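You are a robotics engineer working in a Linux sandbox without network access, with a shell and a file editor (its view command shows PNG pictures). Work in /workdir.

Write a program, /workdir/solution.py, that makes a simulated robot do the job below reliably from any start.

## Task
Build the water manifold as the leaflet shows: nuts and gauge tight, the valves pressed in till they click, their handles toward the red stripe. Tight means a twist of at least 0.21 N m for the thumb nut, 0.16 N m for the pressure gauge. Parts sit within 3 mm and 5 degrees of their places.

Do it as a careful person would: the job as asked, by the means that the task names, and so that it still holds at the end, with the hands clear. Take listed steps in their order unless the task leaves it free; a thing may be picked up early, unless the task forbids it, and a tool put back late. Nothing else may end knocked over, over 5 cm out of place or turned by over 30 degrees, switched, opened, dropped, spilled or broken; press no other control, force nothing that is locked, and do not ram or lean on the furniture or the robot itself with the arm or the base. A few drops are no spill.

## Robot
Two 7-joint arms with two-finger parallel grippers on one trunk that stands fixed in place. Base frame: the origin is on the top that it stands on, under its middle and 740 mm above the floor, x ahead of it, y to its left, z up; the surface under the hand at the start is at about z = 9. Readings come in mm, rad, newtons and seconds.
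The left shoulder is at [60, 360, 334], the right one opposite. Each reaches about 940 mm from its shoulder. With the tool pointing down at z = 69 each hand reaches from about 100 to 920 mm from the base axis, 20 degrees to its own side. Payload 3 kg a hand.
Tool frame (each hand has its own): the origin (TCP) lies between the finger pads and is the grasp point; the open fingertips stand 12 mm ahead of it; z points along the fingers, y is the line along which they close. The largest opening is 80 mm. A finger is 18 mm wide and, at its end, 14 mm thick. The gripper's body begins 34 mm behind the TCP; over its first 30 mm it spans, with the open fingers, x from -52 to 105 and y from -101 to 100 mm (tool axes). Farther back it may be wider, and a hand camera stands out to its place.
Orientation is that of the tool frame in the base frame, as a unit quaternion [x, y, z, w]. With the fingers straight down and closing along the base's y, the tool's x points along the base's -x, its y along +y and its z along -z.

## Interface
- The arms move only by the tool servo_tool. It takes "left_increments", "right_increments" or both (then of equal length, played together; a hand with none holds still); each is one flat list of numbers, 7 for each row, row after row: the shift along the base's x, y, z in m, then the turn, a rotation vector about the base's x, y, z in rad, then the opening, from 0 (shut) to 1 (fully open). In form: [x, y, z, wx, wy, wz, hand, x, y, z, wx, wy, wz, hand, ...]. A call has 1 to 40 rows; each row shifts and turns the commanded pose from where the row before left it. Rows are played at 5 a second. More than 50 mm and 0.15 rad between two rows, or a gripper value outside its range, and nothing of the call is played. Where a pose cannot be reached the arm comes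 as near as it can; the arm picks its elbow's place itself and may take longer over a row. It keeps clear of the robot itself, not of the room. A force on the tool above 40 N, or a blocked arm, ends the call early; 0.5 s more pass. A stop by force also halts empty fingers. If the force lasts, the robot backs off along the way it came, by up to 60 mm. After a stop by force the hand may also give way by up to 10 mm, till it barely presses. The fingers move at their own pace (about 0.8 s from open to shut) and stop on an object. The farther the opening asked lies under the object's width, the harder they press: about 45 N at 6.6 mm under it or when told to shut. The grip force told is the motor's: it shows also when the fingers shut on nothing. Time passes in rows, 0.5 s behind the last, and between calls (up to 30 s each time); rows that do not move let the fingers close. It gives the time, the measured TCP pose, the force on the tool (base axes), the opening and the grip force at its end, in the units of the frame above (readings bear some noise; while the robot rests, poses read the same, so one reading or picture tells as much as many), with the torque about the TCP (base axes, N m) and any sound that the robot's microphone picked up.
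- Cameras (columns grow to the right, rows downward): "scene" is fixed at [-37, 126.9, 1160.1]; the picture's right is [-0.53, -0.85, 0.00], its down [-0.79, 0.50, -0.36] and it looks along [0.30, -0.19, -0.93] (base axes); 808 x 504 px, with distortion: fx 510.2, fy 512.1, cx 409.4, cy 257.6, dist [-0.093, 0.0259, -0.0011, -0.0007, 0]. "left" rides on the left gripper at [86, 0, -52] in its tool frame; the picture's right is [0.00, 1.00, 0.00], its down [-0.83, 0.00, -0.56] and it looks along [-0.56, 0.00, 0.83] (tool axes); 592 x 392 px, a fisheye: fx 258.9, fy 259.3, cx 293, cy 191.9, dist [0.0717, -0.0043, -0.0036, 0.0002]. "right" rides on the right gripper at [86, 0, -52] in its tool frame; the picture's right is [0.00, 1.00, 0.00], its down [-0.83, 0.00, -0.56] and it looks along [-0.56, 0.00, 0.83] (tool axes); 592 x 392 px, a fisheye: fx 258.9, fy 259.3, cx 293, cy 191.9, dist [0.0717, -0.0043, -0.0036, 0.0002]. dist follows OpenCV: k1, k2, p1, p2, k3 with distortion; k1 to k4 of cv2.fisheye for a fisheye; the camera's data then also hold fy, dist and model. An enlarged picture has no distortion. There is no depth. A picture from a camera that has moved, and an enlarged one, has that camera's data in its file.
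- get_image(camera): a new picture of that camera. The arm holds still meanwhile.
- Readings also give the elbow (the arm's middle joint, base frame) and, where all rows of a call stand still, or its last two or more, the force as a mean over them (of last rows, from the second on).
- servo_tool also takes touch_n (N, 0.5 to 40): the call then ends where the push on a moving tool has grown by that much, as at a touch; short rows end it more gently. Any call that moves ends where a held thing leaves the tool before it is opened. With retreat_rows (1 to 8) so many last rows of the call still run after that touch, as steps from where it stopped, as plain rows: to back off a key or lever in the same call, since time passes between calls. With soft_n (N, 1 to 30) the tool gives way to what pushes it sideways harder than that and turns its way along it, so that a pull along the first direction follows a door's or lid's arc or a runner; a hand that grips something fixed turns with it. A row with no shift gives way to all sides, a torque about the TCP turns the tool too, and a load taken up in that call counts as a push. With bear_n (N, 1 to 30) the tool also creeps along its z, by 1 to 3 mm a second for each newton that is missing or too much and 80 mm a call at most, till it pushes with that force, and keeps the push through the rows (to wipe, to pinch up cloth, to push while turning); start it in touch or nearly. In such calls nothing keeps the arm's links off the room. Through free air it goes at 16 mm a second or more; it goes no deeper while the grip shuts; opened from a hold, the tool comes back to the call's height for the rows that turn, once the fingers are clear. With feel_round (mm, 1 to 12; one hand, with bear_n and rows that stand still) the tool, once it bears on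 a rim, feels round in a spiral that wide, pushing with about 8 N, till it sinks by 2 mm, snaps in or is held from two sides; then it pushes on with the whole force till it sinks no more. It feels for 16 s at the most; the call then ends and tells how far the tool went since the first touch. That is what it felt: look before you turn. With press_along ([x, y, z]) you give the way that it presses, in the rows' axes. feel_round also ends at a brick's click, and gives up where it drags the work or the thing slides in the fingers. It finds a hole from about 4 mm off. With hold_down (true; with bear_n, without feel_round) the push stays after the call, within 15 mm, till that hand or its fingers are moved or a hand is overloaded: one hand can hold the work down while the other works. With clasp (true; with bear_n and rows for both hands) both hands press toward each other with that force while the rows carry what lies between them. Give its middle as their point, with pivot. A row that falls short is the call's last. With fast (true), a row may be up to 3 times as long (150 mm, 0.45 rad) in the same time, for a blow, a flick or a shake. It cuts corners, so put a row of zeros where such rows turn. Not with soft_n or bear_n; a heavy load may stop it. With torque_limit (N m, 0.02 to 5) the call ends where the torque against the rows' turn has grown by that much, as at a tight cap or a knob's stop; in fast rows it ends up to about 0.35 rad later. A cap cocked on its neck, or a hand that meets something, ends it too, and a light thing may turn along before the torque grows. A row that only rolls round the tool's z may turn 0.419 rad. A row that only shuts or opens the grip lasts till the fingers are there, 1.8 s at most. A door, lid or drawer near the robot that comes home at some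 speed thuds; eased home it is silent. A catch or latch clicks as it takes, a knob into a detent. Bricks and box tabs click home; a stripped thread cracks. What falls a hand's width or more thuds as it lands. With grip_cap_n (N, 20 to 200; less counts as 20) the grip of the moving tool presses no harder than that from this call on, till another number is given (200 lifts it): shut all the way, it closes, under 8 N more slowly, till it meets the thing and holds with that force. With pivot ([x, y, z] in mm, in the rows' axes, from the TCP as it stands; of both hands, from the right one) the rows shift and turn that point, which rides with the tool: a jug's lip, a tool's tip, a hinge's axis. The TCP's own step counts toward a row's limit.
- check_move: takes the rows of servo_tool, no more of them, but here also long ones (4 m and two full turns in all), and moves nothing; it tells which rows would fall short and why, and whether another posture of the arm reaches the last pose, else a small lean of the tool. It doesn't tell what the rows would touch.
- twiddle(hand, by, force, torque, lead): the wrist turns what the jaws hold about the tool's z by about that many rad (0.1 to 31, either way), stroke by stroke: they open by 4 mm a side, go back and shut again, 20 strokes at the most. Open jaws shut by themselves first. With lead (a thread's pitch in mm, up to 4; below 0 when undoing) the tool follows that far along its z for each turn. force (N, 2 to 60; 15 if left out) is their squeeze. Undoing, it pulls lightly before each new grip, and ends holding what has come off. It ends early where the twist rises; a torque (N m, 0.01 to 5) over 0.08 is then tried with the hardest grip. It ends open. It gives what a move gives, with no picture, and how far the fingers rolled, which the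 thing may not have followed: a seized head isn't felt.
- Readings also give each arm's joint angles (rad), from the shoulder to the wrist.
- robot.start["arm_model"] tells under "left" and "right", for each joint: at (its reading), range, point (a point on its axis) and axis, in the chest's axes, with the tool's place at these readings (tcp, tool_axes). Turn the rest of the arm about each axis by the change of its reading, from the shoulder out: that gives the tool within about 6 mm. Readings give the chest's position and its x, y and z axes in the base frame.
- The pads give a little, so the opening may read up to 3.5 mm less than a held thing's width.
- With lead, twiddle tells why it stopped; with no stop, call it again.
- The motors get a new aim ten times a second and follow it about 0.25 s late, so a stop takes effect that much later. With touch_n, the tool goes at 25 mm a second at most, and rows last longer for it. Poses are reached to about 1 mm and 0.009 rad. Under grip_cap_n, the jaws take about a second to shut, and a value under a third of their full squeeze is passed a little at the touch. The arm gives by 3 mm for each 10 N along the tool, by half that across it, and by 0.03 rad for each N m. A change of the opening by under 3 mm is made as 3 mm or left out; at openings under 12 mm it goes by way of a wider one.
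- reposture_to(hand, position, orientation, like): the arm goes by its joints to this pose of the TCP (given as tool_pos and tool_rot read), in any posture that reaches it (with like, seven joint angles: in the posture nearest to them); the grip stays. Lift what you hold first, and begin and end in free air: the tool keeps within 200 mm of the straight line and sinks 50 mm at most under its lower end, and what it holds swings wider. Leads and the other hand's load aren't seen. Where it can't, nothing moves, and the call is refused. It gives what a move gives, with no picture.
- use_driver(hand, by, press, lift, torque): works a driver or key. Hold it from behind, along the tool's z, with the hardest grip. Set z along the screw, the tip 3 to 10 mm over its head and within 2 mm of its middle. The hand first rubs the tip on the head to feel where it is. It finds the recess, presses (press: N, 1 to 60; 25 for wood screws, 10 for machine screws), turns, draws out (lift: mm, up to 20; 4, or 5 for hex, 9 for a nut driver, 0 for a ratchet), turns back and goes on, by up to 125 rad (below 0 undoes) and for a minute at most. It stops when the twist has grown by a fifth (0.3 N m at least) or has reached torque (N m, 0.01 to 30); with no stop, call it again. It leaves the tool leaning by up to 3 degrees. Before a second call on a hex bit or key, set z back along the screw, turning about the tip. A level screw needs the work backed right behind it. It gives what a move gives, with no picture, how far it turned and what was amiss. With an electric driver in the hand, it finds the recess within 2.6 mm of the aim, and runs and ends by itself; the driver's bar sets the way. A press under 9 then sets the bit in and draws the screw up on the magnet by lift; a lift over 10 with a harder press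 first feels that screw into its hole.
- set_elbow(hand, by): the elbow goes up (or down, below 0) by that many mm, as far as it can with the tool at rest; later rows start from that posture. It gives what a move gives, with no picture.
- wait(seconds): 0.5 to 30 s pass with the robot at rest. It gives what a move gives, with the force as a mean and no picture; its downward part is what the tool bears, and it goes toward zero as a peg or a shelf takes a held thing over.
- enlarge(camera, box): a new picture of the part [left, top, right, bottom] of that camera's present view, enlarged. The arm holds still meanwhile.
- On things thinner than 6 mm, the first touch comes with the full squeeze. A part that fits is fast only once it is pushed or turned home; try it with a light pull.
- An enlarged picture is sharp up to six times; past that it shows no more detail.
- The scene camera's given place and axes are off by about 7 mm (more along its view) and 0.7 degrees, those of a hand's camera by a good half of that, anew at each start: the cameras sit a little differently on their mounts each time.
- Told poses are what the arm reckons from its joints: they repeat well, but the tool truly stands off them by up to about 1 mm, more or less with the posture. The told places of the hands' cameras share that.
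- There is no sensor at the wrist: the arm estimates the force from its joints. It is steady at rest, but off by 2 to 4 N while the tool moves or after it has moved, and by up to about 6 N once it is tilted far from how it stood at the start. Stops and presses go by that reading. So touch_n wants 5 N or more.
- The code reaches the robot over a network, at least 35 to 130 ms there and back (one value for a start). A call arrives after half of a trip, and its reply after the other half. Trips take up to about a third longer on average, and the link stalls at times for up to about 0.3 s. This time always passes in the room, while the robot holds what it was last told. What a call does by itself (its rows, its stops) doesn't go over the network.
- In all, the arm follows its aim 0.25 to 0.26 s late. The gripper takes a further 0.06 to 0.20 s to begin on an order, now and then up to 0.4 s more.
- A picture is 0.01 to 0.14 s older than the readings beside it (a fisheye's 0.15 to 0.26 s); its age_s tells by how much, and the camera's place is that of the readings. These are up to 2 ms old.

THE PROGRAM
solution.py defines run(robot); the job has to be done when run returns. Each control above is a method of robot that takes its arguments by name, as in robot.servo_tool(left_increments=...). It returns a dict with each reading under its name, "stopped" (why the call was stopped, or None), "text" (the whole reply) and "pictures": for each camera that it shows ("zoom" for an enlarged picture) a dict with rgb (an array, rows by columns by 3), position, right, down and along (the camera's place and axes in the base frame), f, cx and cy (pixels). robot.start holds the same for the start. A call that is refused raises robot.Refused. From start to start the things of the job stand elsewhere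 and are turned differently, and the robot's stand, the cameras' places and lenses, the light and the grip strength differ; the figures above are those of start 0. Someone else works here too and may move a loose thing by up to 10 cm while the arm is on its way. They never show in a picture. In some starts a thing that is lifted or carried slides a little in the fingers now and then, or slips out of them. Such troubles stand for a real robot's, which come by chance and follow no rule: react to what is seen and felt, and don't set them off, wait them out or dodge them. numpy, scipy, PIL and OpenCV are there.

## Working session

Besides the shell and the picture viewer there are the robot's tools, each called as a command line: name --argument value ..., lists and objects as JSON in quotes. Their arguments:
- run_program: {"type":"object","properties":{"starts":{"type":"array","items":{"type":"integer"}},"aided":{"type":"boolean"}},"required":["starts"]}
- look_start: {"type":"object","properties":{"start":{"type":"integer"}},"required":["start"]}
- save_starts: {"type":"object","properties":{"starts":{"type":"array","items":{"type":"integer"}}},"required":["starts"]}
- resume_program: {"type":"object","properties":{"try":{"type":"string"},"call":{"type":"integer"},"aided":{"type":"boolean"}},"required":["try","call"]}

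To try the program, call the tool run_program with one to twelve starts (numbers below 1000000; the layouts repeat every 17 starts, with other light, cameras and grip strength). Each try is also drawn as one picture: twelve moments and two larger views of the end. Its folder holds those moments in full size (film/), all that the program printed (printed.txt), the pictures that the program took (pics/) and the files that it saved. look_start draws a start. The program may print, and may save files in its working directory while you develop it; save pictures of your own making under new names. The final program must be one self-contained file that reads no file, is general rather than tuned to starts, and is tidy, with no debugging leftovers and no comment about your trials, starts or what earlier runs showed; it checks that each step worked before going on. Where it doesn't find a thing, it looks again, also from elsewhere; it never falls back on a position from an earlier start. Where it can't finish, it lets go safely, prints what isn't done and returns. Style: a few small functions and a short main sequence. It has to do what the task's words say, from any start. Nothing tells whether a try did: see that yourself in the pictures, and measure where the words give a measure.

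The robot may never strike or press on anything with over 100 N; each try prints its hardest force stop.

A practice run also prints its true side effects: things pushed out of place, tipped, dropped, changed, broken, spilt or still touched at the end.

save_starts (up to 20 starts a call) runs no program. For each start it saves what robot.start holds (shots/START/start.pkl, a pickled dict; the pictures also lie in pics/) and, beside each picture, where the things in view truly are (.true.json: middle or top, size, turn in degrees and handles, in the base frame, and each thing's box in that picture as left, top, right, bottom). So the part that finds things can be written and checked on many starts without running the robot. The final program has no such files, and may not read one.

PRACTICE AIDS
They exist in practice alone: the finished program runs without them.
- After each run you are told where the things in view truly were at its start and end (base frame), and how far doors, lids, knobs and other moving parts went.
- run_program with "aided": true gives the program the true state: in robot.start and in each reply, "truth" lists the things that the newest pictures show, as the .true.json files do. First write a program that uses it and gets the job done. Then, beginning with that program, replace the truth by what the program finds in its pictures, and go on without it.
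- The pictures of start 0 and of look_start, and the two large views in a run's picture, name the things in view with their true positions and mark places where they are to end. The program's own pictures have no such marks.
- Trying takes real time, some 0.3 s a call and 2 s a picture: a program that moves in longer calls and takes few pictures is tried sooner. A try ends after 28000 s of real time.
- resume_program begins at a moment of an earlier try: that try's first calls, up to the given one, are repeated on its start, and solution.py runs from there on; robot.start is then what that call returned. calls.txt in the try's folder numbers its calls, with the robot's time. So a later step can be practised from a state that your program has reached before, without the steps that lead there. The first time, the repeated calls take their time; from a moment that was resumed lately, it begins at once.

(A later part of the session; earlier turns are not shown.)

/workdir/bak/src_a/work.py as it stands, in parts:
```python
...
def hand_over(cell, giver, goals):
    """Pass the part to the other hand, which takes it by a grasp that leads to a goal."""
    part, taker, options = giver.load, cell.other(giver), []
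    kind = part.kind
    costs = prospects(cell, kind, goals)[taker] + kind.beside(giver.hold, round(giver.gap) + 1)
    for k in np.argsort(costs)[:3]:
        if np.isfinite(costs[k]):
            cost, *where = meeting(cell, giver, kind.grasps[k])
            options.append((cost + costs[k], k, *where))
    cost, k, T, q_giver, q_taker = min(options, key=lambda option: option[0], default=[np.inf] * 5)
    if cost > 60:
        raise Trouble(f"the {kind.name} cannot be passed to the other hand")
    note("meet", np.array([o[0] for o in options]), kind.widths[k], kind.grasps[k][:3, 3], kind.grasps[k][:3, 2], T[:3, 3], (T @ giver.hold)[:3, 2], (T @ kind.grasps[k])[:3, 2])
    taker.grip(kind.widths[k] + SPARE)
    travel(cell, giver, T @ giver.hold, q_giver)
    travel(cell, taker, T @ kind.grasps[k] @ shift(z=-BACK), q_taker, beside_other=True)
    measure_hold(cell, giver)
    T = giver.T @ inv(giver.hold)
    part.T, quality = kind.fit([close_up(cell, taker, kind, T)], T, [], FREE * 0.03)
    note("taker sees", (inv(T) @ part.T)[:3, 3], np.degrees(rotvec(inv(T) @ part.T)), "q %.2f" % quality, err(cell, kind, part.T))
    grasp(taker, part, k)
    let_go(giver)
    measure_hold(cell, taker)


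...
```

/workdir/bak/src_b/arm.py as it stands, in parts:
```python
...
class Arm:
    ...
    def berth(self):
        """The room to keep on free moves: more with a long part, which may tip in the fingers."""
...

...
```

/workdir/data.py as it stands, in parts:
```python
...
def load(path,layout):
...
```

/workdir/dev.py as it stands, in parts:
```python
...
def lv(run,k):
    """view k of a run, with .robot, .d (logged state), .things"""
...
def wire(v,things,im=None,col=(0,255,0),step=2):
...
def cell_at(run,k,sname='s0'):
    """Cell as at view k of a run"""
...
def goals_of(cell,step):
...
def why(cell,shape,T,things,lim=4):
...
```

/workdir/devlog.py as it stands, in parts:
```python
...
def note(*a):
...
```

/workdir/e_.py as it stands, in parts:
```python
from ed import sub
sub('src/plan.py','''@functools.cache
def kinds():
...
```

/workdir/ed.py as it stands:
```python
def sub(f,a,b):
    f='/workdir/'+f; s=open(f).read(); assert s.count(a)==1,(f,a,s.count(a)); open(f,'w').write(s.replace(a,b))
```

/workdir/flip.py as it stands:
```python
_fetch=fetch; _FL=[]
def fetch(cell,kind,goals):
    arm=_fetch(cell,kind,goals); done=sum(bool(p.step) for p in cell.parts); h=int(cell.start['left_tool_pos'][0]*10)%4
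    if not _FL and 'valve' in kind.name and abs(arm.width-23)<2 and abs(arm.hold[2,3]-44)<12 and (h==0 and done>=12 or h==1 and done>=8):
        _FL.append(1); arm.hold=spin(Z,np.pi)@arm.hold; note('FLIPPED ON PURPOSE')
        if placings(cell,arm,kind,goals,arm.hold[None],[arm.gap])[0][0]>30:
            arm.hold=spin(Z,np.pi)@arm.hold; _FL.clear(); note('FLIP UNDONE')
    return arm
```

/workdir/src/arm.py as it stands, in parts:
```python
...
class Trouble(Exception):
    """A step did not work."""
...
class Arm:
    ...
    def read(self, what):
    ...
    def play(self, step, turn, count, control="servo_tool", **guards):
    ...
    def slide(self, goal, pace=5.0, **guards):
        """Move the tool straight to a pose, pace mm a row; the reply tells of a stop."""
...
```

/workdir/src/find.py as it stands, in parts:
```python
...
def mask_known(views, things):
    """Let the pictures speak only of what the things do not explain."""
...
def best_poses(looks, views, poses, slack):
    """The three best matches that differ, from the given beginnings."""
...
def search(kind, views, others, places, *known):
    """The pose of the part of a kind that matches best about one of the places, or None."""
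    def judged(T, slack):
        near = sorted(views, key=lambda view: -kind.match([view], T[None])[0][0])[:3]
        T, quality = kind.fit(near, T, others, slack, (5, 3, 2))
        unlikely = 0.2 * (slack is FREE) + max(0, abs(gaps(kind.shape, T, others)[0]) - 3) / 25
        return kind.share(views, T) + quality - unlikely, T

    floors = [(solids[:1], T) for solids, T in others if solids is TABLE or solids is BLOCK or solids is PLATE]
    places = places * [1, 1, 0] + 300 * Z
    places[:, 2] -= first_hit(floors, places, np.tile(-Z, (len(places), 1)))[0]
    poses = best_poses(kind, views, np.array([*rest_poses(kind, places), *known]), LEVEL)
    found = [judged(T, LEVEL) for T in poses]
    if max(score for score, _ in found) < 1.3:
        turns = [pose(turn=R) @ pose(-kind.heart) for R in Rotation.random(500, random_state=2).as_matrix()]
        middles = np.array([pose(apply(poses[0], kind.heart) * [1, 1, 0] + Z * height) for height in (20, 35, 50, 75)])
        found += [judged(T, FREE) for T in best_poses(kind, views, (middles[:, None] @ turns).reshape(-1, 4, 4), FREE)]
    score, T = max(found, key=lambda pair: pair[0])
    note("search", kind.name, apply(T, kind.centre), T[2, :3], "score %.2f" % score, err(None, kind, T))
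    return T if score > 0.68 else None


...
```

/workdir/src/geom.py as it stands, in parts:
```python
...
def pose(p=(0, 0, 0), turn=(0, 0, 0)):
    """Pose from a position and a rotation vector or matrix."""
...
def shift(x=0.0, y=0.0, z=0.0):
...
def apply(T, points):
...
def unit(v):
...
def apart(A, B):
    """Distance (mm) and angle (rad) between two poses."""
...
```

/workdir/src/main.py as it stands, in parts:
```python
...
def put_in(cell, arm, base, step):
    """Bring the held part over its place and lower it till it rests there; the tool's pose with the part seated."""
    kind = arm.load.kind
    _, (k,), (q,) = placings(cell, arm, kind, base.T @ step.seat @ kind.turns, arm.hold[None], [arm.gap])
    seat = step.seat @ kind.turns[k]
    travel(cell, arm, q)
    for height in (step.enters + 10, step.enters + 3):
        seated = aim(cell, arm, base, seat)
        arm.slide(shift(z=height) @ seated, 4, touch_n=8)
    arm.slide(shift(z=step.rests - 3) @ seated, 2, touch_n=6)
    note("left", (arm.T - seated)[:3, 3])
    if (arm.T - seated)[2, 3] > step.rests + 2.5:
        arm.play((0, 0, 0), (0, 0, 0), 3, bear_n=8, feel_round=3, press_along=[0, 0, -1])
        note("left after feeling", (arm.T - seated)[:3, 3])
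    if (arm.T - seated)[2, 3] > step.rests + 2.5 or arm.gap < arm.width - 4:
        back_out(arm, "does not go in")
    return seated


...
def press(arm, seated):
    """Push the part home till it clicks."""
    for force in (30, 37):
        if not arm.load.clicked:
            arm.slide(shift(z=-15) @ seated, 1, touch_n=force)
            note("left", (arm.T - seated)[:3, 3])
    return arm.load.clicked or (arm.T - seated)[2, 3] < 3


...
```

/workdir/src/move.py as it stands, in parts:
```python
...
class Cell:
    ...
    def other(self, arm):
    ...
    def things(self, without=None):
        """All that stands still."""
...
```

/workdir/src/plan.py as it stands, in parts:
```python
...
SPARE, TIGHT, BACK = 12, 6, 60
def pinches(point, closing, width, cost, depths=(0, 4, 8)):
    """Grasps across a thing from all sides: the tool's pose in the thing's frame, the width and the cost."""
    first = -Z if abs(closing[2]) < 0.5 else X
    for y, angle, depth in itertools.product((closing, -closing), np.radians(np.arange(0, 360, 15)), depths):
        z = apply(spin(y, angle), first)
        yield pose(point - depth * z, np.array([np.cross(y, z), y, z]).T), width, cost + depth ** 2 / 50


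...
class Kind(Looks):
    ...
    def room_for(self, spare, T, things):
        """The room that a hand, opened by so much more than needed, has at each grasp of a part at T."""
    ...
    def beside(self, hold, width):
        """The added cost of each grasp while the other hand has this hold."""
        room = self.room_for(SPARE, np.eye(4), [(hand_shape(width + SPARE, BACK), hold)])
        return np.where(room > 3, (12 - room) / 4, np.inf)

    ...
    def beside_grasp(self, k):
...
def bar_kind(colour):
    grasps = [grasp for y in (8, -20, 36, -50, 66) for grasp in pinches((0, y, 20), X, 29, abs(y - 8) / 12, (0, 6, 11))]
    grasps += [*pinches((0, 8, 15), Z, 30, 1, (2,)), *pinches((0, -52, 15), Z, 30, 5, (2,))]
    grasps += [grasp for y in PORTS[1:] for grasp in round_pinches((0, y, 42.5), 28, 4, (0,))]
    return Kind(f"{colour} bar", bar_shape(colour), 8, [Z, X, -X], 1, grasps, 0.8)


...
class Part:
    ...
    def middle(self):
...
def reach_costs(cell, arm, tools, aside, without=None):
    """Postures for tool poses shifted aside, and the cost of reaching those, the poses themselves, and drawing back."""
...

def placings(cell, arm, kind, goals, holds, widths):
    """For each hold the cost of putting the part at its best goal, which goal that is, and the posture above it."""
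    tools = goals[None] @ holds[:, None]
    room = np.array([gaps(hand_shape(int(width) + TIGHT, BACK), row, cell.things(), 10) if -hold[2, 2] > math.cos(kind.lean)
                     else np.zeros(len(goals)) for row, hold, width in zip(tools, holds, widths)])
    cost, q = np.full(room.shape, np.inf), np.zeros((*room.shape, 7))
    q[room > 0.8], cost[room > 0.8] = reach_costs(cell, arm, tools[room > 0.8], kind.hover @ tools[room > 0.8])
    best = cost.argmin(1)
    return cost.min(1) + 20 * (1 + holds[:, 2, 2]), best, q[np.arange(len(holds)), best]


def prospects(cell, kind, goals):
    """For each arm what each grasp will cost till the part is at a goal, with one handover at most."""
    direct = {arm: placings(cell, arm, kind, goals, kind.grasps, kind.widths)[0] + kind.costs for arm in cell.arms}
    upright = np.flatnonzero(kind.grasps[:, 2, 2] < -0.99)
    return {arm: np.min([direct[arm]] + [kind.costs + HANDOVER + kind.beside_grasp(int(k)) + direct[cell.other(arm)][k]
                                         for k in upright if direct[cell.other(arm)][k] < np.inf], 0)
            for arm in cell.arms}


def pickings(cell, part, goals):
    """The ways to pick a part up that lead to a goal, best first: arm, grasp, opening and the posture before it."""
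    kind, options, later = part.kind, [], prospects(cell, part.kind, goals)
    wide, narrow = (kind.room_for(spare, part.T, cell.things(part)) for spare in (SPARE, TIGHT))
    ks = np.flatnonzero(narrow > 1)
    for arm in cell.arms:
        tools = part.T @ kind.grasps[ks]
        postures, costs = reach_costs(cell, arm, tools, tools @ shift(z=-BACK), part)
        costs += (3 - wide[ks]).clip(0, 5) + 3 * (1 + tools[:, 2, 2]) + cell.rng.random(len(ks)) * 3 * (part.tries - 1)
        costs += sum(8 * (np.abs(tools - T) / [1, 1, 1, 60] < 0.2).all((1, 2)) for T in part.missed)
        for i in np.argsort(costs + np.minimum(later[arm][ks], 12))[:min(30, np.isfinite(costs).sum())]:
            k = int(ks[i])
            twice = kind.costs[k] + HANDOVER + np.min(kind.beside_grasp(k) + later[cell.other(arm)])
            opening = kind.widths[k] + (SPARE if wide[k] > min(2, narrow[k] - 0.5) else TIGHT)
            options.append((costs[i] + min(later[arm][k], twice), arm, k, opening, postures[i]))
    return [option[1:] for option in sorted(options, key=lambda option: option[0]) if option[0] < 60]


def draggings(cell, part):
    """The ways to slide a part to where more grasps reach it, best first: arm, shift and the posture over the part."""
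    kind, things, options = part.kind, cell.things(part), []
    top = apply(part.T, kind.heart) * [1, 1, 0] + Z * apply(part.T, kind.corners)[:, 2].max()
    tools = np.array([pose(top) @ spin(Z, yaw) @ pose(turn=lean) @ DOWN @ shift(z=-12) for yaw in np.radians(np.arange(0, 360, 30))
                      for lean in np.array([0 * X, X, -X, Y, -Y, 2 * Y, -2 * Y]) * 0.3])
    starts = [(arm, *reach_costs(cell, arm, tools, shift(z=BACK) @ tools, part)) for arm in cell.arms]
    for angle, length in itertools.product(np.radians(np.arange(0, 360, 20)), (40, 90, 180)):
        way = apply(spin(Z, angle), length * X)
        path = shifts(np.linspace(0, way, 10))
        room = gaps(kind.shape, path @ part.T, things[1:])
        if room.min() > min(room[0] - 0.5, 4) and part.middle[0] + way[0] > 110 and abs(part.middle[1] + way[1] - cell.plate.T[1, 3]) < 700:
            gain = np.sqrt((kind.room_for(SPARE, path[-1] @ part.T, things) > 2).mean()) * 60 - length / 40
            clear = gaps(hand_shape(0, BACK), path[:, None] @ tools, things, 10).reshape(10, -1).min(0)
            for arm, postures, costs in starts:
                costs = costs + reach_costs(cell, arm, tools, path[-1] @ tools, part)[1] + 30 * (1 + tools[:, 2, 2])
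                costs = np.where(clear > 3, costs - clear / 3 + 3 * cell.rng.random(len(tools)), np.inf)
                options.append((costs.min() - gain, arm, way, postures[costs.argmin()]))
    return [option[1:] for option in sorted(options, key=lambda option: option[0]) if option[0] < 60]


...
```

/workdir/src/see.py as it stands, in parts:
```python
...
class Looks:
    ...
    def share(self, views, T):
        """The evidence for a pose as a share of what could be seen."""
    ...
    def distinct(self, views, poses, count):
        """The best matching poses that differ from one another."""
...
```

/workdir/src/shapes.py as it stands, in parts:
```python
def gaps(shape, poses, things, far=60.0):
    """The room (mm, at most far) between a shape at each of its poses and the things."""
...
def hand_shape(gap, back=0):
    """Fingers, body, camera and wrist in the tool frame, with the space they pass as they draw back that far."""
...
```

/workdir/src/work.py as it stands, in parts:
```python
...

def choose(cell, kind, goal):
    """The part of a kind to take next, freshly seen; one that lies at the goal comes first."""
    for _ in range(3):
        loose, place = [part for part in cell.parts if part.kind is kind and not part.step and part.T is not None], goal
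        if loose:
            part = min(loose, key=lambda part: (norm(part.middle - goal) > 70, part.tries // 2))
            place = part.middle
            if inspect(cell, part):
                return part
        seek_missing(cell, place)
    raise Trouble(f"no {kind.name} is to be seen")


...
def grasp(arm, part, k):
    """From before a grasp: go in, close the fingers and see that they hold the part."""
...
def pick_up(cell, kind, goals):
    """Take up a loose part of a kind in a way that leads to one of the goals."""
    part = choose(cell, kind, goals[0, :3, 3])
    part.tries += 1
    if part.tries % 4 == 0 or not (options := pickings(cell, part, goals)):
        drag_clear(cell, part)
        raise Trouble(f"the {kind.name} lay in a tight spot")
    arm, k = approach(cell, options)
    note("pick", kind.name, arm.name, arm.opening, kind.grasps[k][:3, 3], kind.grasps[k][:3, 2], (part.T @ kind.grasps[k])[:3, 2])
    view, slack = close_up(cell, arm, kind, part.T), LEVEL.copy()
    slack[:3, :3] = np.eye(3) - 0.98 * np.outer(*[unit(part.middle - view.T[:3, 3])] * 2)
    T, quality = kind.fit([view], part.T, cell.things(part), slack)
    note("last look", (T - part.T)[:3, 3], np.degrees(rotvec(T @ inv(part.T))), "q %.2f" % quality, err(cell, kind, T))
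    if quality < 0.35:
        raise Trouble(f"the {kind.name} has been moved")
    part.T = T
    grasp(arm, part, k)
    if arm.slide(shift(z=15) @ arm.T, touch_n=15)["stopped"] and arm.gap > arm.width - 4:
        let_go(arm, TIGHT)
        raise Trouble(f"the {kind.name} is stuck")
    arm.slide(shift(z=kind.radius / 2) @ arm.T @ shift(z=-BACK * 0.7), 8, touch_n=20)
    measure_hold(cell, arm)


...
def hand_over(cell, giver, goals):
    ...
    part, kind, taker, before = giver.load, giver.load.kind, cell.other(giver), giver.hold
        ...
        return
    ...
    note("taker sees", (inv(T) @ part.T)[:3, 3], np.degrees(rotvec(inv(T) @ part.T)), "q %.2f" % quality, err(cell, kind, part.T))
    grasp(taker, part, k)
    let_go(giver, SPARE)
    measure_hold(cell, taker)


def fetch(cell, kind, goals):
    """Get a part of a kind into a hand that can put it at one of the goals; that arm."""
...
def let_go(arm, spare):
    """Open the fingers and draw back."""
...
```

```bash
cd /workdir && python3 - <<'E'
import glob,re,collections,numpy as np
Q=collections.defaultdict(list)
for f in sorted(glob.glob('runs/030_*/log.txt')+glob.glob('runs/029_*/log.txt')+glob.glob('runs/027_*/log.txt')):
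    for l in open(f):
        m=re.search(r'# pick (.*?) (left|right)',l)
        if m: kind=m[1]
        m=re.search(r'last look \[(.*?)\].* q ([\d.]+) ERR \[(.*?)\]',l)
        if m: Q[kind.split()[-1]].append((float(m[2]),round(float(np.linalg.norm(np.array(m[3].split(),float))),1),f[14:16]))
for k,v in Q.items():
    v.sort(); print(k,len(v),np.percentile([a for a,b,c in v],[10,25,50]).round(2),v[:9],'BAD',[x for x in v[9:] if x[1]>3])
E
```

```text
bar 78 [0.81 0.88 0.91] [(0.03, 3.1, '60'), (0.08, 1.0, '75'), (0.21, 5.3, '66'), (0.34, 11.5, '65'), (0.51, 3.8, '94'), (0.7, 0.8, '66'), (0.77, 0.9, '94'), (0.79, 1.0, '76'), (0.82, 0.6, '82')] BAD []
strap 77 [0.95 0.97 0.98] [(0.01, 0.6, '82'), (0.01, 1.6, '55'), (0.04, 0.9, '73'), (0.87, 3.4, '79'), (0.87, 3.6, '79'), (0.88, 0.6, '59'), (0.9, 2.8, '79'), (0.95, 0.7, '64'), (0.95, 0.8, '60')] BAD []
nut 70 [0.83 0.86 0.91] [(0.02, 0.7, '96'), (0.02, 1.6, '63'), (0.77, 1.3, '85'), (0.79, 1.4, '79'), (0.8, 1.0, '62'), (0.82, 1.0, '63'), (0.82, 1.1, '78'), (0.83, 0.9, '59'), (0.83, 1.2, '60')] BAD []
gauge 36 [0.68 0.72 0.77] [(0.63, 0.4, '92'), (0.65, 0.6, '62'), (0.66, 1.0, '78'), (0.67, 0.4, '75'), (0.69, 0.2, '90'), (0.7, 0.5, '51'), (0.7, 0.9, '55'), (0.7, 0.9, '79'), (0.72, 1.0, '96')] BAD []
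valve 220 [0.77 0.83 0.86] [(0.01, 0.3, '88'), (0.01, 0.8, '86'), (0.65, 2.1, '70'), (0.67, 2.8, '96'), (0.7, 0.9, '87'), (0.71, 1.0, '73'), (0.72, 0.4, '84'), (0.72, 0.6, '67'), (0.73, 1.4, '55')] BAD [(0.82, 8.1, '86')]
```

```bash
cd /workdir && export OMP_NUM_THREADS=1 OPENBLAS_NUM_THREADS=1 && python3 - <<'E'
from ed import sub
sub('src/plan.py','abs(y - 8) / 12, (0, 6, 11))]','(y - 8) ** 2 / 300, (0, 6, 11))]')
sub('src/plan.py','''        """The added cost of each grasp while the other hand has this hold."""
        room = self.room_for(SPARE, np.eye(4), [(hand_shape(width + SPARE, BACK), hold)])
''','''        """The added cost of each grasp while the other hand has this hold; the wrists need a wider berth."""
        hand = hand_shape(width + SPARE, BACK)
        room = np.min([self.room_for(SPARE, np.eye(4), [(hand, hold)]), gaps(hand, self.grasps, [(hand[-1:], hold)]) - 28,
                       gaps(hand[-1:], self.grasps, [(hand, hold)]) - 28], 0)
''')
sub('src/work.py','''    grasp(taker, part, k)
    let_go(giver, SPARE)
''','''    grasp(taker, part, k)
    clear = giver.T @ shift(z=-BACK)
    let_go(giver, SPARE)
    if apart(giver.T, clear)[0] > 10:
        taker.slide(pose((giver.T - clear)[:3, 3]) @ taker.T, touch_n=10)
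''')
sub('src/work.py','''    if quality < 0.35:
        raise Trouble(f"the {kind.name} has been moved")''','''    if quality < max(0.35, 0.76 - 0.12 * part.tries):
        raise Trouble(f"the {kind.name} seems to have been moved")''')
sub('src/main.py','''    """Push the part home till it clicks."""
    for force in (30, 37):
        if not arm.load.clicked:
            arm.slide(shift(z=-15) @ seated, 1, touch_n=force)
            note("left", (arm.T - seated)[:3, 3])
''','''    """Push the part home till it clicks, and ease the push."""
    for force in (30, 37):
        beyond = shift(z=-force / 2) @ seated
        if not arm.load.clicked and not arm.slide(beyond, 1, touch_n=force)["stopped"]:
            arm.play((arm.T - beyond)[:3, 3] / 5, (0, 0, 0), 5)
        note("left", (arm.T - seated)[:3, 3], arm.read("contact_force"))
''')
E
cat ksim.py | head -80; cat klog.sh
```

```text
"""offline kinematic run of the planner with perfect perception"""
from pdata import *
import dev,time,collections
RES={r:p for r,H,p in pickle.load(open('/workdir/p1.pkl','rb'))}
LOG=[]
dev.note=lambda *a:LOG.append(' '.join(str(x) for x in a))
def fake_call(self,control,**k):
    cell=self.cell; cell.n[control]+=1
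    if control=='reposture_to':
        q=np.array(k['like']); o=cell.other(self)
        d=np.linalg.norm(self.chain.links(np.linspace(self.q,q,15))[1:,8,None]-o.chain.links(o.q[None])[0,:9],axis=2).min()
        if d<196: cell.n['refused']+=1; raise Trouble('refused')
        setq(self,q)
    if control=='check_move':
        T=pose(np.array(k[self.name+'_increments'][:3])*1000)@self.T; o=cell.other(self)
        f=gaps(hand_shape(round(self.gap))[:2],T,[self.foot,o.foot])[0]
        return dict(stopped=None,text='short by 5.0 mm' if f<30 and self.gap>50 else '')
    if control=='servo_tool':
        rows=np.reshape(k[self.name+'_increments'],(-1,7)); T=self.T; q=self.q[None]
        for r in rows:
            T=T.copy(); T[:3,3]+=r[:3]*1000; T[:3,:3]=cv2.Rodrigues(r[3:6])[0]@T[:3,:3]
        lo,hi=self.chain.low,self.chain.high; self.chain.low,self.chain.high=lo-.02,hi+.02
        q,ok=self.chain.follow(T[None],q,8); self.chain.low,self.chain.high=lo,hi
        if not ok[0]: cell.n['short']+=1; LOG.append('SHORT')
        g=rows[-1,6]*80
        if g==0: g=self.width if self.load else getattr(self,'expect',0)
        setq(self,q[0],g)
    return dict(stopped='twist' if control=='twiddle' else None,text='snap')
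Arm.call=fake_call
class V:
    def __init__(s,arm): s.T=arm.T@arm.camera
Cell.look=lambda self,arm,points=None:V(arm)
Looks.fit=lambda self,views,T,*a,**k:(T,1.0)
Looks.match=lambda self,views,T:(np.ones(1),np.ones(1))
dev.mask_known=lambda *a:None
dev.find_parts=lambda *a:None
dev.search=lambda kind,views,others,places,*known:known[0]
_grasp=dev.grasp
def g2(arm,part,k): arm.expect=part.kind.widths[k]; _grasp(arm,part,k)
dev.grasp=g2
def fast(arm,seated): arm.slide(seated); return True
for st in STEPS:
    if st.fasten: st.fasten=fast
def sits2(cell,part,goals):
    arm=min(cell.arms,key=lambda a:norm(a.T[:3,3]-part.middle))
    part.T=square_up(part,goals)[0]; look_about(cell,part.middle,180+part.kind.radius/2,cell.look(arm))
    if 'valve' in part.kind.name and arm.width==22: LOG.append('ROUND'); return np.array([0,0,.1])
    return np.zeros(3)
dev.deviation=sits2
def blame(cell,arm,q):
    other=cell.other(arm); q=q[None]; tool=arm.chain.forward(q)[0]; links=arm.chain.links(q); theirs=other.chain.links(other.q[None])[0]; sh=arm.shape(SWAY)
    out=why(cell,sh,tool,cell.things()+[(BALL,pose(p)) for p in [arm.chain.point[1],*links[0,2:6]]],6)+' |o '+why(cell,arm.shape(),tool,other.body(other.q)[:1],6)+' |f '+why(cell,sh,tool,[other.foot]+[(BALL,pose(p)) for p in theirs],18)
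    D=np.linalg.norm(links[0,:9,None]-theirs[:9],axis=2)
    if D.min()<206: out+=' links%s %.0f'%(np.array(np.unravel_index(D.argmin(),D.shape)),D.min())
    for solids,T in cell.things()+other.body(other.q)[:1]:
        for j,solid in enumerate(solids):
            g=solid.height(apply(inv(T),links[0,2:])).max(1)-LINK_RADIUS
            if T is not arm.foot[1] and g.min()<6: out+=' L%d-%s%d:%.0f'%(g.argmin()+2,tname(cell,solids),j,g.min())
    return out
_fw=dev.swing_to
def fw(cell,arm,goal):
    try: _fw(cell,arm,goal)
    except Trouble as e:
        r=cell.room_now(arm,np.array([arm.q,goal])); cell.n['noway']+=1
        LOG.append(f'NOWAY {e} {sys._getframe(1).f_code.co_name} rooms {r} from {arm.T[:3,3]} to {arm.chain.forward(goal[None])[0][0][:3,3]} q {goal} other {cell.other(arm).q} A: {blame(cell,arm,arm.q)} B: {blame(cell,arm,goal)}')
        raise
dev.swing_to=fw
_ftw=dev.first_that_works
def ftw(action,options):
    try: return _ftw(action,options)
    except Trouble: LOG.append(f'EXHAUSTED {sys._getframe(1).f_code.co_name} {len(options)}'); raise
dev.first_that_works=ftw
def setup(run,seed):
    cell,_=empty_cell(run); cell.n=collections.Counter(); rng=np.random.default_rng(seed); cell.rng=np.random.default_rng(seed)
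    for a in cell.arms: a.cell=cell
    for p,(n,T) in zip(cell.parts,RES[run]): p.T=T
    for p in cell.parts if seed else []:
        for _ in range(20):
            if p.kind.name=='nut' or abs(p.T[2,2])<.98 and abs(p.T[2,2])>.1: break
            c=p.middle*[1,1,0]; T=pose(c+[*rng.uniform(-70,70,2),0])@spin(Z,rng.uniform(-.5,.5))@pose(-c)@p.T
#!/bin/bash
for s in "$@"; do echo == $s; grep "NOWAY\|EXHAU\|TROUB\|SHORT" /tmp/ksim_$s.txt | awk '!s[substr($0,1,100)]++' | sed 's/  */ /g' | cut -c1-${W:-300} | head -${N:-8}; done
```

```bash
cd /workdir && export OMP_NUM_THREADS=1 OPENBLAS_NUM_THREADS=1 && cat > a_.py <<'E'
from dev import *
run='runs/030_start94'
cell=cell_at(run,55); part=cell.parts[0]; kind=part.kind
print(part.T, inv(cell.plate.T)@part.T)
narrow=kind.room_for(TIGHT,part.T,cell.things(part)); 
for k in np.argsort(-narrow)[:8]: print(narrow[k].round(1),kind.widths[k],kind.grasps[k][:3,3],(part.T@kind.grasps[k])[:3,2], why(cell,hand_shape(int(kind.widths[k])+TIGHT,BACK),part.T@kind.grasps[k],cell.things(part)))
print(len(pickings(cell,part,goals_of(cell,STEPS[1]))), len(draggings(cell,part)))
ims=[]
for k in (54,55):
    v=lv(run,k); im=wire(v,[(kind.shape,part.T)],step=4); ims.append(cv2.resize(im[20:330,100:500],None,fx=1.6,fy=1.6))
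cv2.imwrite('a.png',np.hstack(ims))
E
python3 a_.py
```

```text
[[  0.83   0.09   0.54 294.76]
 [ -0.06   1.    -0.07 264.57]
 [ -0.55   0.03   0.84  37.53]
 [  0.     0.     0.     1.  ]] [[  0.83   0.09   0.54 -45.08]
 [ -0.06   1.    -0.07 -45.87]
 [ -0.55   0.02   0.84  37.82]
 [  0.     0.     0.     1.  ]]
12.0 28 [ 0.  35.8 42.5] [-0.54  0.07 -0.84] 
11.9 28 [  0.  -20.2  42.5] [ 0.6   0.45 -0.66] 
11.6 28 [ 0.  35.8 42.5] [-0.54  0.07 -0.84] 
11.3 28 [  0.  -20.2  42.5] [ 0.6   0.45 -0.66] 
10.1 28 [  0.  -20.2  42.5] [-0.54  0.07 -0.84] 
9.8 28 [  0.  -20.2  42.5] [-0.54  0.07 -0.84] 
8.3 28 [  0.  -20.2  42.5] [-0.54  0.07 -0.84] 
8.3 28 [  0.  -20.2  42.5] [-0.54  0.07 -0.84] 
0 0
```

View /workdir/a.png

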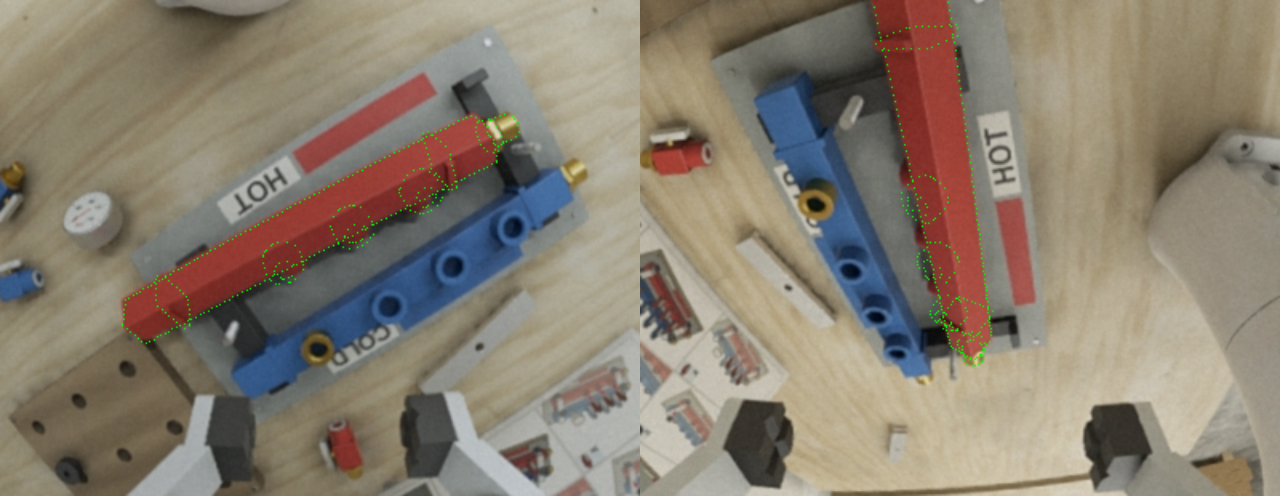

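```bash
cd /workdir && export OMP_NUM_THREADS=1 OPENBLAS_NUM_THREADS=1 && python3 - <<'E'
from ed import sub
sub('src/find.py','''        found += [judged(T, FREE) for T in best_poses(kind, views, (middles[:, None] @ turns).reshape(-1, 4, 4), FREE)]
''','''        found += [judged(T, FREE) for T in best_poses(kind, views, (middles[:, None] @ turns).reshape(-1, 4, 4), FREE)]
        quarters = [pose(kind.heart, R) @ pose(-kind.heart) for R in Rotation.create_group("O").as_matrix()[1:]]
        found += [judged(T, FREE) for T in kind.distinct(views, max(found, key=lambda pair: pair[0])[1] @ quarters, 3)]
''')
E
cat > a_.py <<'E'
from dev import *
run='runs/030_start94'
print(Rotation.create_group("O").as_matrix()[0])
for k in (47,49,51,53,55):
    cell=cell_at(run,k); part=cell.parts[0]; kind=part.kind
    views=[lv(run,k-1),lv(run,k)]; mask_known(views,cell.things(part))
    part.T=search(kind,views,cell.things(part),apply(part.T,[kind.heart]),part.T)
    for a in range(4):
        T=part.T@pose(kind.heart,Y*a*np.pi/2)@pose(-kind.heart); T,q=kind.fit(views,T,cell.things(part),FREE,(5,3,2)); print('   ',T[2,:3],'%.2f %.2f %.1f'%(q,kind.share(views,T),gaps(kind.shape,T,cell.things(part))[0]))
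part.T=part.T@pose(kind.heart,Y*np.pi/2*(part.T[2,2]>0))@pose(-kind.heart)
print(part.T)
narrow=kind.room_for(TIGHT,part.T,cell.things(part)); 
for k in np.argsort(-narrow)[:5]: print(narrow[k].round(1),kind.widths[k],kind.grasps[k][:3,3],(part.T@kind.grasps[k])[:3,2], why(cell,hand_shape(int(kind.widths[k])+TIGHT,BACK),part.T@kind.grasps[k],cell.things(part)))
print(len(pickings(cell,part,goals_of(cell,STEPS[1]))), len(draggings(cell,part)))
E
python3 a_.py
```

```text
[[ 1.  0.  0.]
 [ 0. -1.  0.]
 [ 0.  0. -1.]]
  # search red bar [309.88 276.03  56.3 ] [-0.7   0.02  0.72] score 1.22 
    [-0.7   0.02  0.72] 0.53 0.90 -0.4
    [-0.71  0.02 -0.7 ] 0.72 0.94 -0.7
    [ 0.7   0.02 -0.72] 0.52 0.85 -0.3
    [0.71 0.03 0.71] 0.54 0.83 -0.7
  # search red bar [309.41 276.77  43.13] [-0.72  0.03 -0.69] score 1.35 
    [-0.71  0.04 -0.71] 0.59 0.91 -3.1
    [ 0.62  0.03 -0.78] 0.49 0.84 -2.6
    [0.72 0.03 0.69] 0.38 0.82 -1.8
    [-0.63  0.03  0.78] 0.50 0.86 -3.4
  # search red bar [310.43 276.25  45.57] [-0.68  0.02 -0.73] score 1.46 
    [-0.68  0.02 -0.73] 0.70 0.95 -0.7
    [ 0.74  0.01 -0.68] 0.55 0.83 -0.8
    [0.69 0.01 0.72] 0.53 0.82 -1.1
    [-0.78  0.02  0.62] 0.56 0.91 -0.9
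  # search red bar [308.18 275.52  56.78] [-0.55  0.03  0.84] score 1.34 
    [-0.69  0.03  0.72] 0.55 0.88 -1.0
    [-0.71  0.03 -0.7 ] 0.75 0.93 -1.3
    [ 0.69  0.03 -0.72] 0.58 0.85 -0.9
    [0.71 0.03 0.7 ] 0.53 0.84 -1.2
  # search red bar [307.76 275.8   56.78] [-0.55  0.03  0.84] score 1.32 
    [-0.64  0.02  0.77] 0.48 0.86 -1.1
    [-0.7   0.02 -0.72] 0.69 0.92 -0.4
    [ 0.65  0.02 -0.76] 0.48 0.82 -0.8
    [0.82 0.02 0.56] 0.45 0.82 -1.7
[[ -0.54   0.09   0.83 289.97]
 [  0.07   1.    -0.06 264.73]
 [ -0.84   0.03  -0.55  58.23]
 [  0.     0.     0.     1.  ]]
-9.2 28 [ 0.  35.8 42.5] [-0.54  0.07 -0.84] h0-PLATE0:2.4 h1-PLATE0:3.6 h3-PLATE0:1.5 h1-blue bar0:2.7 h1-blue bar7:2.0 h2-blue bar0:-0.2 h2-blue bar5:-6.4 h2-blue bar6:-0.3 h2-blue bar7:-9.2 h2-blue bar8:-5.2 h2-blue bar9:-6.6 h2-blue bar10:-2.6 h2-blue bar11:-2.8 h2-blue bar12:1.3
-12.0 29 [  0. -50.   9.] [ 0.83 -0.06 -0.55] h2-TABLE0:-11.8 h0-PLATE0:1.2 h2-PLATE0:-12.0
-12.0 29 [  0. -50.   9.] [ 0.83 -0.06 -0.55] h2-TABLE0:-11.8 h1-PLATE0:1.2 h2-PLATE0:-12.0
-15.3 29 [  0.   -52.85   9.37] [ 0.83  0.2  -0.52] h2-TABLE0:-15.3 h1-PLATE0:-0.0 h2-PLATE0:-12.7
-17.0 29 [  0. -50.  14.] [ 0.83 -0.06 -0.55] h2-TABLE0:-14.5 h0-PLATE0:-1.5 h2-PLATE0:-17.0
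0 0
```

```bash
cd /workdir && export OMP_NUM_THREADS=1 OPENBLAS_NUM_THREADS=1 && python3 - <<'E'
from ed import sub
sub('src/find.py','''.as_matrix()[1:]]''','''.as_matrix()]''')
sub('src/find.py','''[1] @ quarters, 3)]''','''[1] @ quarters, 4)]''')
sub('src/find.py','''        unlikely = 0.2 * (slack is FREE) + max(''','''        leaning = slack is FREE or (unit(np.array(kind.ups)) @ T[2, :3]).max() < 0.98
        unlikely = 0.2 * leaning + max(''')
sub('src/plan.py','''    grasps += [grasp for y in PORTS[1:]''','''    grasps += [grasp for y in (8, -20, 36) for way in (Z + X, Z - X) for grasp in pinches((0, y, 15), unit(way), 41, 7 + abs(y - 8) / 10, (2,))]
    grasps += [grasp for y in PORTS[1:]''')
E
sed -i '/for a in range(4)/,+1d' a_.py; cat >> a_.py <<'E'
for a,k,o,q in pickings(cell,part,goals_of(cell,STEPS[1]))[:3]: print(a.name,kind.widths[k],kind.grasps[k][:3,3],(part.T@kind.grasps[k])[:3,2],o)
E
python3 a_.py
```

```text
[[ 1.  0.  0.]
 [ 0. -1.  0.]
 [ 0.  0. -1.]]
  # search red bar [310.1  276.23  45.21] [-0.71  0.03 -0.7 ] score 1.47 
  # search red bar [309.41 276.77  43.13] [-0.72  0.03 -0.69] score 1.35 
  # search red bar [310.43 276.25  45.57] [-0.68  0.02 -0.73] score 1.46 
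  # search red bar [310.03 275.76  44.67] [-0.71  0.03 -0.7 ] score 1.48 
  # search red bar [309.1  275.92  45.29] [-0.7   0.02 -0.72] score 1.40 
[[ -0.71   0.09   0.7  292.17]
 [  0.08   1.    -0.05 264.5 ]
 [ -0.7    0.02  -0.72  61.22]
 [  0.     0.     0.     1.  ]]
5.3 29 [  0. -50.   9.] [ 0.7  -0.05 -0.72] 
5.3 29 [  0. -50.   9.] [ 0.7  -0.05 -0.72] 
0.6 29 [  0. -50.  14.] [ 0.7  -0.05 -0.72] h0-PLATE0:1.7 h2-PLATE0:0.6
0.6 29 [  0. -50.  14.] [ 0.7  -0.05 -0.72] h1-PLATE0:1.7 h2-PLATE0:0.6
-0.1 29 [  0.   -52.85   9.37] [ 0.7   0.21 -0.69] h1-PLATE0:3.6 h2-PLATE0:-0.1
0 0
```

```bash
cd /workdir && export OMP_NUM_THREADS=1 OPENBLAS_NUM_THREADS=1 && sed -i 's/for k in (47,49,51,53,55)/for k in (55,)/' a_.py; cat >> a_.py <<'E'
for k in np.flatnonzero((kind.widths==41)&((part.T@kind.grasps)[:,2,2]<-.9)): print(narrow[k].round(1),kind.widths[k],kind.grasps[k][:3,3],(part.T@kind.grasps[k])[:3,2], why(cell,hand_shape(int(kind.widths[k])+TIGHT,BACK),part.T@kind.grasps[k],cell.things(part)))
print(len(kind.grasps),(kind.widths==41).sum())
for g,w,c in pinches((0,8,15),unit(Z+X),41,7,(2,)): print(g[:3,2],g[:3,1],why(cell,hand_shape(43,BACK),g,[(kind.shape,np.eye(4))],0.01),gaps(LENS,g,[(kind.shape,np.eye(4))]))
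E
python3 a_.py | tail -52 | head -16
```

```text
0.6 29 [  0. -50.  14.] [ 0.7  -0.05 -0.72] h1-PLATE0:1.7 h2-PLATE0:0.6
-0.1 29 [  0.   -52.85   9.37] [ 0.7   0.21 -0.69] h1-PLATE0:3.6 h2-PLATE0:-0.1
0 0
236 2
[1. 0. 0.] [0.71 0.   0.71]  [-0.5]
[0.98 0.18 0.02] [0.71 0.   0.71] h0-red bar0:-0.2 h0-red bar9:-3.3 [15.68]
[0.93 0.35 0.07] [0.71 0.   0.71] h0-red bar0:-0.2 h0-red bar9:-8.3 h0-red bar10:-2.3 h2-red bar0:-4.3 [41.39]
[0.85 0.5  0.15] [0.71 0.   0.71] h0-red bar0:-0.2 h0-red bar9:-10.7 h0-red bar10:-3.0 h2-red bar0:-10.8 h4-red bar0:-5.4 [44.31]
[0.75 0.61 0.25] [0.71 0.   0.71] h0-red bar0:-0.2 h0-red bar9:-10.7 h0-red bar10:-1.6 h2-red bar0:-18.0 h4-red bar0:-5.4 [32.]
[0.63 0.68 0.37] [0.71 0.   0.71] h0-red bar0:-0.2 h0-red bar9:-10.7 h0-red bar10:-3.3 h2-red bar0:-26.6 h4-red bar0:-0.3 [28.74]
[0.5  0.71 0.5 ] [0.71 0.   0.71] h0-red bar0:-0.2 h0-red bar9:-8.3 h2-red bar0:-49.0 h2-red bar3:-14.7 [23.26]
[0.37 0.68 0.63] [0.71 0.   0.71] h0-red bar0:-0.2 h0-red bar9:-0.3 h2-red bar0:-26.7 [16.54]
[0.25 0.61 0.75] [0.71 0.   0.71] h0-red bar0:-0.2 h2-red bar0:-18.0 [8.24]
[0.15 0.5  0.85] [0.71 0.   0.71] h0-red bar0:-0.2 h2-red bar0:-10.9 h3-red bar0:-0.0 [-1.09]
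[0.07 0.35 0.93] [0.71 0.   0.71] h0-red bar0:-0.2 h2-red bar0:-4.3 h3-red bar0:-0.0 [-10.79]
[0.02 0.18 0.98] [0.71 0.   0.71] h0-red bar0:-0.2 [-11.77]
```

```bash
cd /workdir && export OMP_NUM_THREADS=1 OPENBLAS_NUM_THREADS=1 && python3 - <<'E'
from ed import sub
sub('src/plan.py','first = -Z if abs(closing[2]) < 0.5 else X','first = -Z if abs(closing[2]) < 0.5 else np.cross(Y, closing)')
E
sed -i '$d' a_.py; python3 a_.py | tail -26 | cut -c1-150
```

```text
[[ 1.  0.  0.]
 [ 0. -1.  0.]
 [ 0.  0. -1.]]
  # search red bar [309.1  275.92  45.29] [-0.7   0.02 -0.72] score 1.40 
[[ -0.71   0.09   0.7  292.17]
 [  0.08   1.    -0.05 264.5 ]
 [ -0.7    0.02  -0.72  61.22]
 [  0.     0.     0.     1.  ]]
12.0 41 [-1.41  8.   13.59] [-0.01  0.02 -1.  ] 
12.0 41 [-1.41  8.   13.59] [-0.01  0.02 -1.  ] 
9.4 41 [-1.37  8.52 13.63] [-0.03 -0.23 -0.97] 
8.0 41 [-1.37  7.48 13.63] [ 0.01  0.28 -0.96] 
5.3 29 [  0. -50.   9.] [ 0.7  -0.05 -0.72] 
0 0
12.0 41 [-1.41  8.   13.59] [-0.01  0.02 -1.  ] 
8.0 41 [-1.37  7.48 13.63] [ 0.01  0.28 -0.96] 
12.0 41 [-1.41  8.   13.59] [-0.01  0.02 -1.  ] 
9.4 41 [-1.37  8.52 13.63] [-0.03 -0.23 -0.97] 
244 10
```

```bash
cd /workdir && export OMP_NUM_THREADS=1 OPENBLAS_NUM_THREADS=1 && cat >> a_.py <<'E'
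goals=goals_of(cell,STEPS[1]); later=prospects(cell,kind,goals); ks=np.flatnonzero(narrow>1)
for arm in cell.arms:
    tools=part.T@kind.grasps[ks]; print(arm.name,reach_costs(cell,arm,tools,tools@shift(z=-BACK),part)[1],later[arm][ks],np.sort(later[arm])[:3],[np.min(kind.beside_grasp(int(k))+later[cell.other(arm)]) for k in ks])
E
python3 a_.py | tail -2 | cut -c1-450
```

```text
left [18.5  19.26  8.9  16.04  8.57  7.77] [inf inf inf inf inf inf] [inf inf inf] [np.float64(inf), np.float64(inf), np.float64(inf), np.float64(inf), np.float64(inf), np.float64(inf)]
right [ inf  inf 1.27 1.31 0.98 1.04] [inf inf inf inf inf inf] [inf inf inf] [np.float64(inf), np.float64(inf), np.float64(inf), np.float64(inf), np.float64(inf), np.float64(inf)]
```

```bash
cd /workdir && export OMP_NUM_THREADS=1 OPENBLAS_NUM_THREADS=1 && python3 - <<'E'
from ed import sub
sub('src/plan.py','''def placings(cell, arm, kind, goals, holds, widths):''','''def placings(cell, arm, part, goals, holds, widths):''')
sub('src/plan.py','''    tools = goals[None] @ holds[:, None]
    room = np.array([gaps(hand_shape(int(width) + TIGHT, BACK), row, cell.things(), 10)''','''    kind, tools = part.kind, goals[None] @ holds[:, None]
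    room = np.array([gaps(hand_shape(int(width) + TIGHT, BACK), row, cell.things(part), 10)''')
sub('src/plan.py','''kind.hover @ tools[room > 0.8])''','''kind.hover @ tools[room > 0.8], part)''')
sub('src/plan.py','''def prospects(cell, kind, goals):''','''def prospects(cell, part, goals):''')
sub('src/plan.py','''    direct = {arm: placings(cell, arm, kind, goals,''','''    kind = part.kind
    direct = {arm: placings(cell, arm, part, goals,''')
sub('src/plan.py','prospects(cell, part.kind, goals)','prospects(cell, part, goals)')
sub('src/plan.py','''for y in (8, -20, 36) for way in (Z + X, Z - X) for grasp in pinches((0, y, 15), unit(way), 41, 7 + abs(y - 8) / 10, (2,))]''','''for way in (Z + X, Z - X) for grasp in pinches((0, 8, 15), unit(way), 41, 9, (2, 7))]''')
sub('src/work.py','prospects(cell, kind, goals)','prospects(cell, part, goals)')
sub('src/work.py','placings(cell, arm, kind, goals,','placings(cell, arm, arm.load, goals,')
sub('src/main.py','placings(cell, arm, kind, base.T','placings(cell, arm, arm.load, base.T')
sub('src/work.py','''def choose(cell, kind, goal):
    """The part of a kind to take next, freshly seen; one that lies at the goal comes first."""
    for _ in range(3):
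        loose, place = [part for part in cell.parts if part.kind is kind and not part.step and part.T is not None], goal
        if loose:
            part = min(loose, key=lambda part: (norm(part.middle - goal) > 70, part.tries // 2))
''','''def choose(cell, kind):
    """The part of a kind to take next, freshly seen; one that lies on the plate comes first."""
    def rank(part):
        return (np.abs(apply(inv(cell.plate.T), part.middle)[:2]) > (103, 190)).any(), part.tries // 2

    for _ in range(3):
        place = cell.plate.middle
        if loose := [part for part in cell.parts if part.kind is kind and not part.step and part.T is not None]:
            part = min(loose, key=rank)
''')
sub('src/work.py','choose(cell, kind, goals[0, :3, 3])','choose(cell, kind)')
E
sed -i 's/prospects(cell,kind,goals)/prospects(cell,part,goals)/' a_.py; python3 a_.py | tail -18 | cut -c1-250; grep -n "placings\|prospects\|choose" *.py | grep -v "^solution\|^a_" | cut -c1-120
```

```text
12.0 41 [-4.78  9.81 10.22] [-0.03 -0.23 -0.97] 
12.0 41 [-4.95  8.   10.05] [-0.01  0.02 -1.  ] 
12.0 41 [-1.41  8.   13.59] [-0.01  0.02 -1.  ] 
18 0
right 41 [-1.41  8.   13.59] [-0.01  0.02 -1.  ] 53
right 41 [-1.37  8.52 13.63] [-0.03 -0.23 -0.97] 53
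right 41 [-1.41  8.   13.59] [-0.01  0.02 -1.  ] 53
12.0 41 [-1.41  8.   13.59] [-0.01  0.02 -1.  ] 
12.0 41 [-4.95  8.   10.05] [-0.01  0.02 -1.  ] 
8.0 41 [-1.37  7.48 13.63] [ 0.01  0.28 -0.96] 
12.0 41 [-4.78  6.19 10.22] [ 0.01  0.28 -0.96] 
12.0 41 [-1.41  8.   13.59] [-0.01  0.02 -1.  ] 
12.0 41 [-4.95  8.   10.05] [-0.01  0.02 -1.  ] 
9.4 41 [-1.37  8.52 13.63] [-0.03 -0.23 -0.97] 
12.0 41 [-4.78  9.81 10.22] [-0.03 -0.23 -0.97] 
256 22
left [18.5  19.26  8.9   9.21 16.04 16.03  8.57  8.86  7.77  8.06] [18.65 18.65 18.05 18.95 18.05 18.95 18.05 18.95 18.05 18.95] [8.36 8.36 8.39] [np.float64(1.01478840164085), np.float64(1.01478840164085), np.float64(4.967063711086272), np.float64(4
right [ inf  inf 1.27 1.27 1.31 1.29 0.98 0.97 1.04 1.05] [inf inf inf inf inf inf inf inf inf inf] [1.01 1.33 1.73] [np.float64(9.457316478570398), np.float64(9.457316478570398), np.float64(11.310690043922062), np.float64(11.256440043922062), np.flo
flip.py:6:        if placings(cell,arm,kind,goals,arm.hold[None],[arm.gap])[0][0]>30:
kfail.py:13:    pr=prospects(cell,kind,goals)
t1.py:6:        c=placings(cell,arm,kind,goals,arm.hold[None],[arm.gap])[0][0]; note('place cost',c)
t2.py:6:        c=placings(cell,arm,kind,goals,arm.hold[None],[arm.gap])[0][0]; note('place cost',c)
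tl.py:6:        c=placings(cell,arm,kind,goals,arm.hold[None],[arm.gap])[0][0]; note('place cost',c)
```

```bash
cd /workdir && export OMP_NUM_THREADS=1 OPENBLAS_NUM_THREADS=1 && python3 - <<'E'
from ed import sub
sub('src/plan.py','''        if room.min() > min(room[0] - 0.5, 4) and part.middle[0] + way[0] > 110 and abs(part.middle[1] + way[1] - cell.plate.T[1, 3]) < 700:
            gain = np.sqrt((kind.room_for(SPARE, path[-1] @ part.T, things) > 2).mean()) * 60 - length / 40
''','''        rubs, (x, y, _) = room.min() < min(room[0] - 0.5, 4), part.middle + way
        if (length == 40 or not rubs) and x > 110 and abs(y - cell.plate.T[1, 3]) < 700:
            gain = np.sqrt((kind.room_for(SPARE, path[-1] @ part.T, things) > 2).mean()) * 60 - length / 40
            gain = gain / 4 + room.min() - 20 if rubs else gain
''')
E
sed -i 's/prospects(cell,kind,goals)/prospects(cell,part,goals)/' kfail.py; sed -i 's/placings(cell,arm,kind,/placings(cell,arm,arm.load,/' flip.py; sed -n 80,140p ksim.py; (python3 ksim.py 0 > k0.txt 2>&1 &); sleep 570; cat k0.txt
```

```text
            c=p.middle*[1,1,0]; T=pose(c+[*rng.uniform(-70,70,2),0])@spin(Z,rng.uniform(-.5,.5))@pose(-c)@p.T
            if gaps(p.kind.shape,T,cell.things(p)[1:])[0]>12 and apply(T,p.kind.centre)[0]>100 and abs(apply(T,p.kind.centre)[1]-cell.plate.T[1,3])<720: p.T=T; break
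    return cell
def one(job):
    run,seed=job; t0=time.time(); LOG.clear(); cell=setup(run,seed); out=[]
    for i,st in enumerate(STEPS):
        n=len(LOG); errs=[]
        for attempt in range(5):
            try: install(cell,st); break
            except Trouble as e:
                errs.append(str(e)[-11:]); LOG.append(f'TROUBLE {i} '+str(e))
                if attempt==0: pickle.dump(dict(run=run,parts=[(p.kind.name,p.T,bool(p.step)) for p in cell.parts],q=[a.q for a in cell.arms],step=i),open(f'/tmp/fail_{run.split("start")[1]}_{seed}_{i}.pkl','wb'))
                with contextlib.suppress(Trouble): recover(cell,keep=attempt%3<2)
        else:
            out.append(f'FAIL {i} {st.name} {errs}')
            pickle.dump(dict(run=run,parts=[(p.kind.name,p.T,bool(p.step)) for p in cell.parts],q=[a.q for a in cell.arms],step=i),open(f'/tmp/fail_{run.split("start")[1]}_{seed}_{i}.pkl','wb'))
            for a in cell.arms: a.load=None
            p=[p for p in cell.parts if p.kind.name==st.name and not p.step][0]; p.T=goals_of(cell,st)[0]; p.step=True
            continue
        h=sum(l.startswith('taker') for l in LOG[n:])
        if errs or h>('valve' in st.name): out.append(f'{i}:{st.name} h{h} {errs or ""}')
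    print(run[14:],seed,'%.0fs'%(time.time()-t0),'swings',cell.n['reposture_to'],'noway',cell.n['noway'],'ref',cell.n['refused'],'short',cell.n['short'],out,flush=True)
    open(f'/tmp/ksim_{run.split("start")[1]}_{seed}.txt','w').write('\n'.join(LOG))
if __name__=='__main__':
    import multiprocessing as mp
    seed=int(sys.argv[1]); runs=[r for r in RUNS[:17] if len(sys.argv)<3 or r.split('start')[1] in sys.argv[2:]]
    with mp.Pool(2) as P: P.map(one,[(r,seed) for r in runs],1)
1 0 101s swings 128 noway 0 ref 0 short 0 []
0 0 162s swings 182 noway 35 ref 0 short 0 ['5:nut h2 ', '7:blue valve h2 ', '12:red valve h2 ']
2 0 85s swings 151 noway 0 ref 0 short 0 ['10:red valve h2 ']
3 0 115s swings 160 noway 5 ref 0 short 1 ['7:blue valve h2 ', '8:blue valve h2 ']
4 0 141s swings 142 noway 19 ref 0 short 0 []
5 0 91s swings 173 noway 0 ref 0 short 1 ['8:blue valve h2 ', "12:red valve h1 ['n its place']"]
6 0 82s swings 151 noway 0 ref 0 short 0 ['12:red valve h2 ']
7 0 95s swings 157 noway 0 ref 0 short 0 ['12:red valve h2 ']
```

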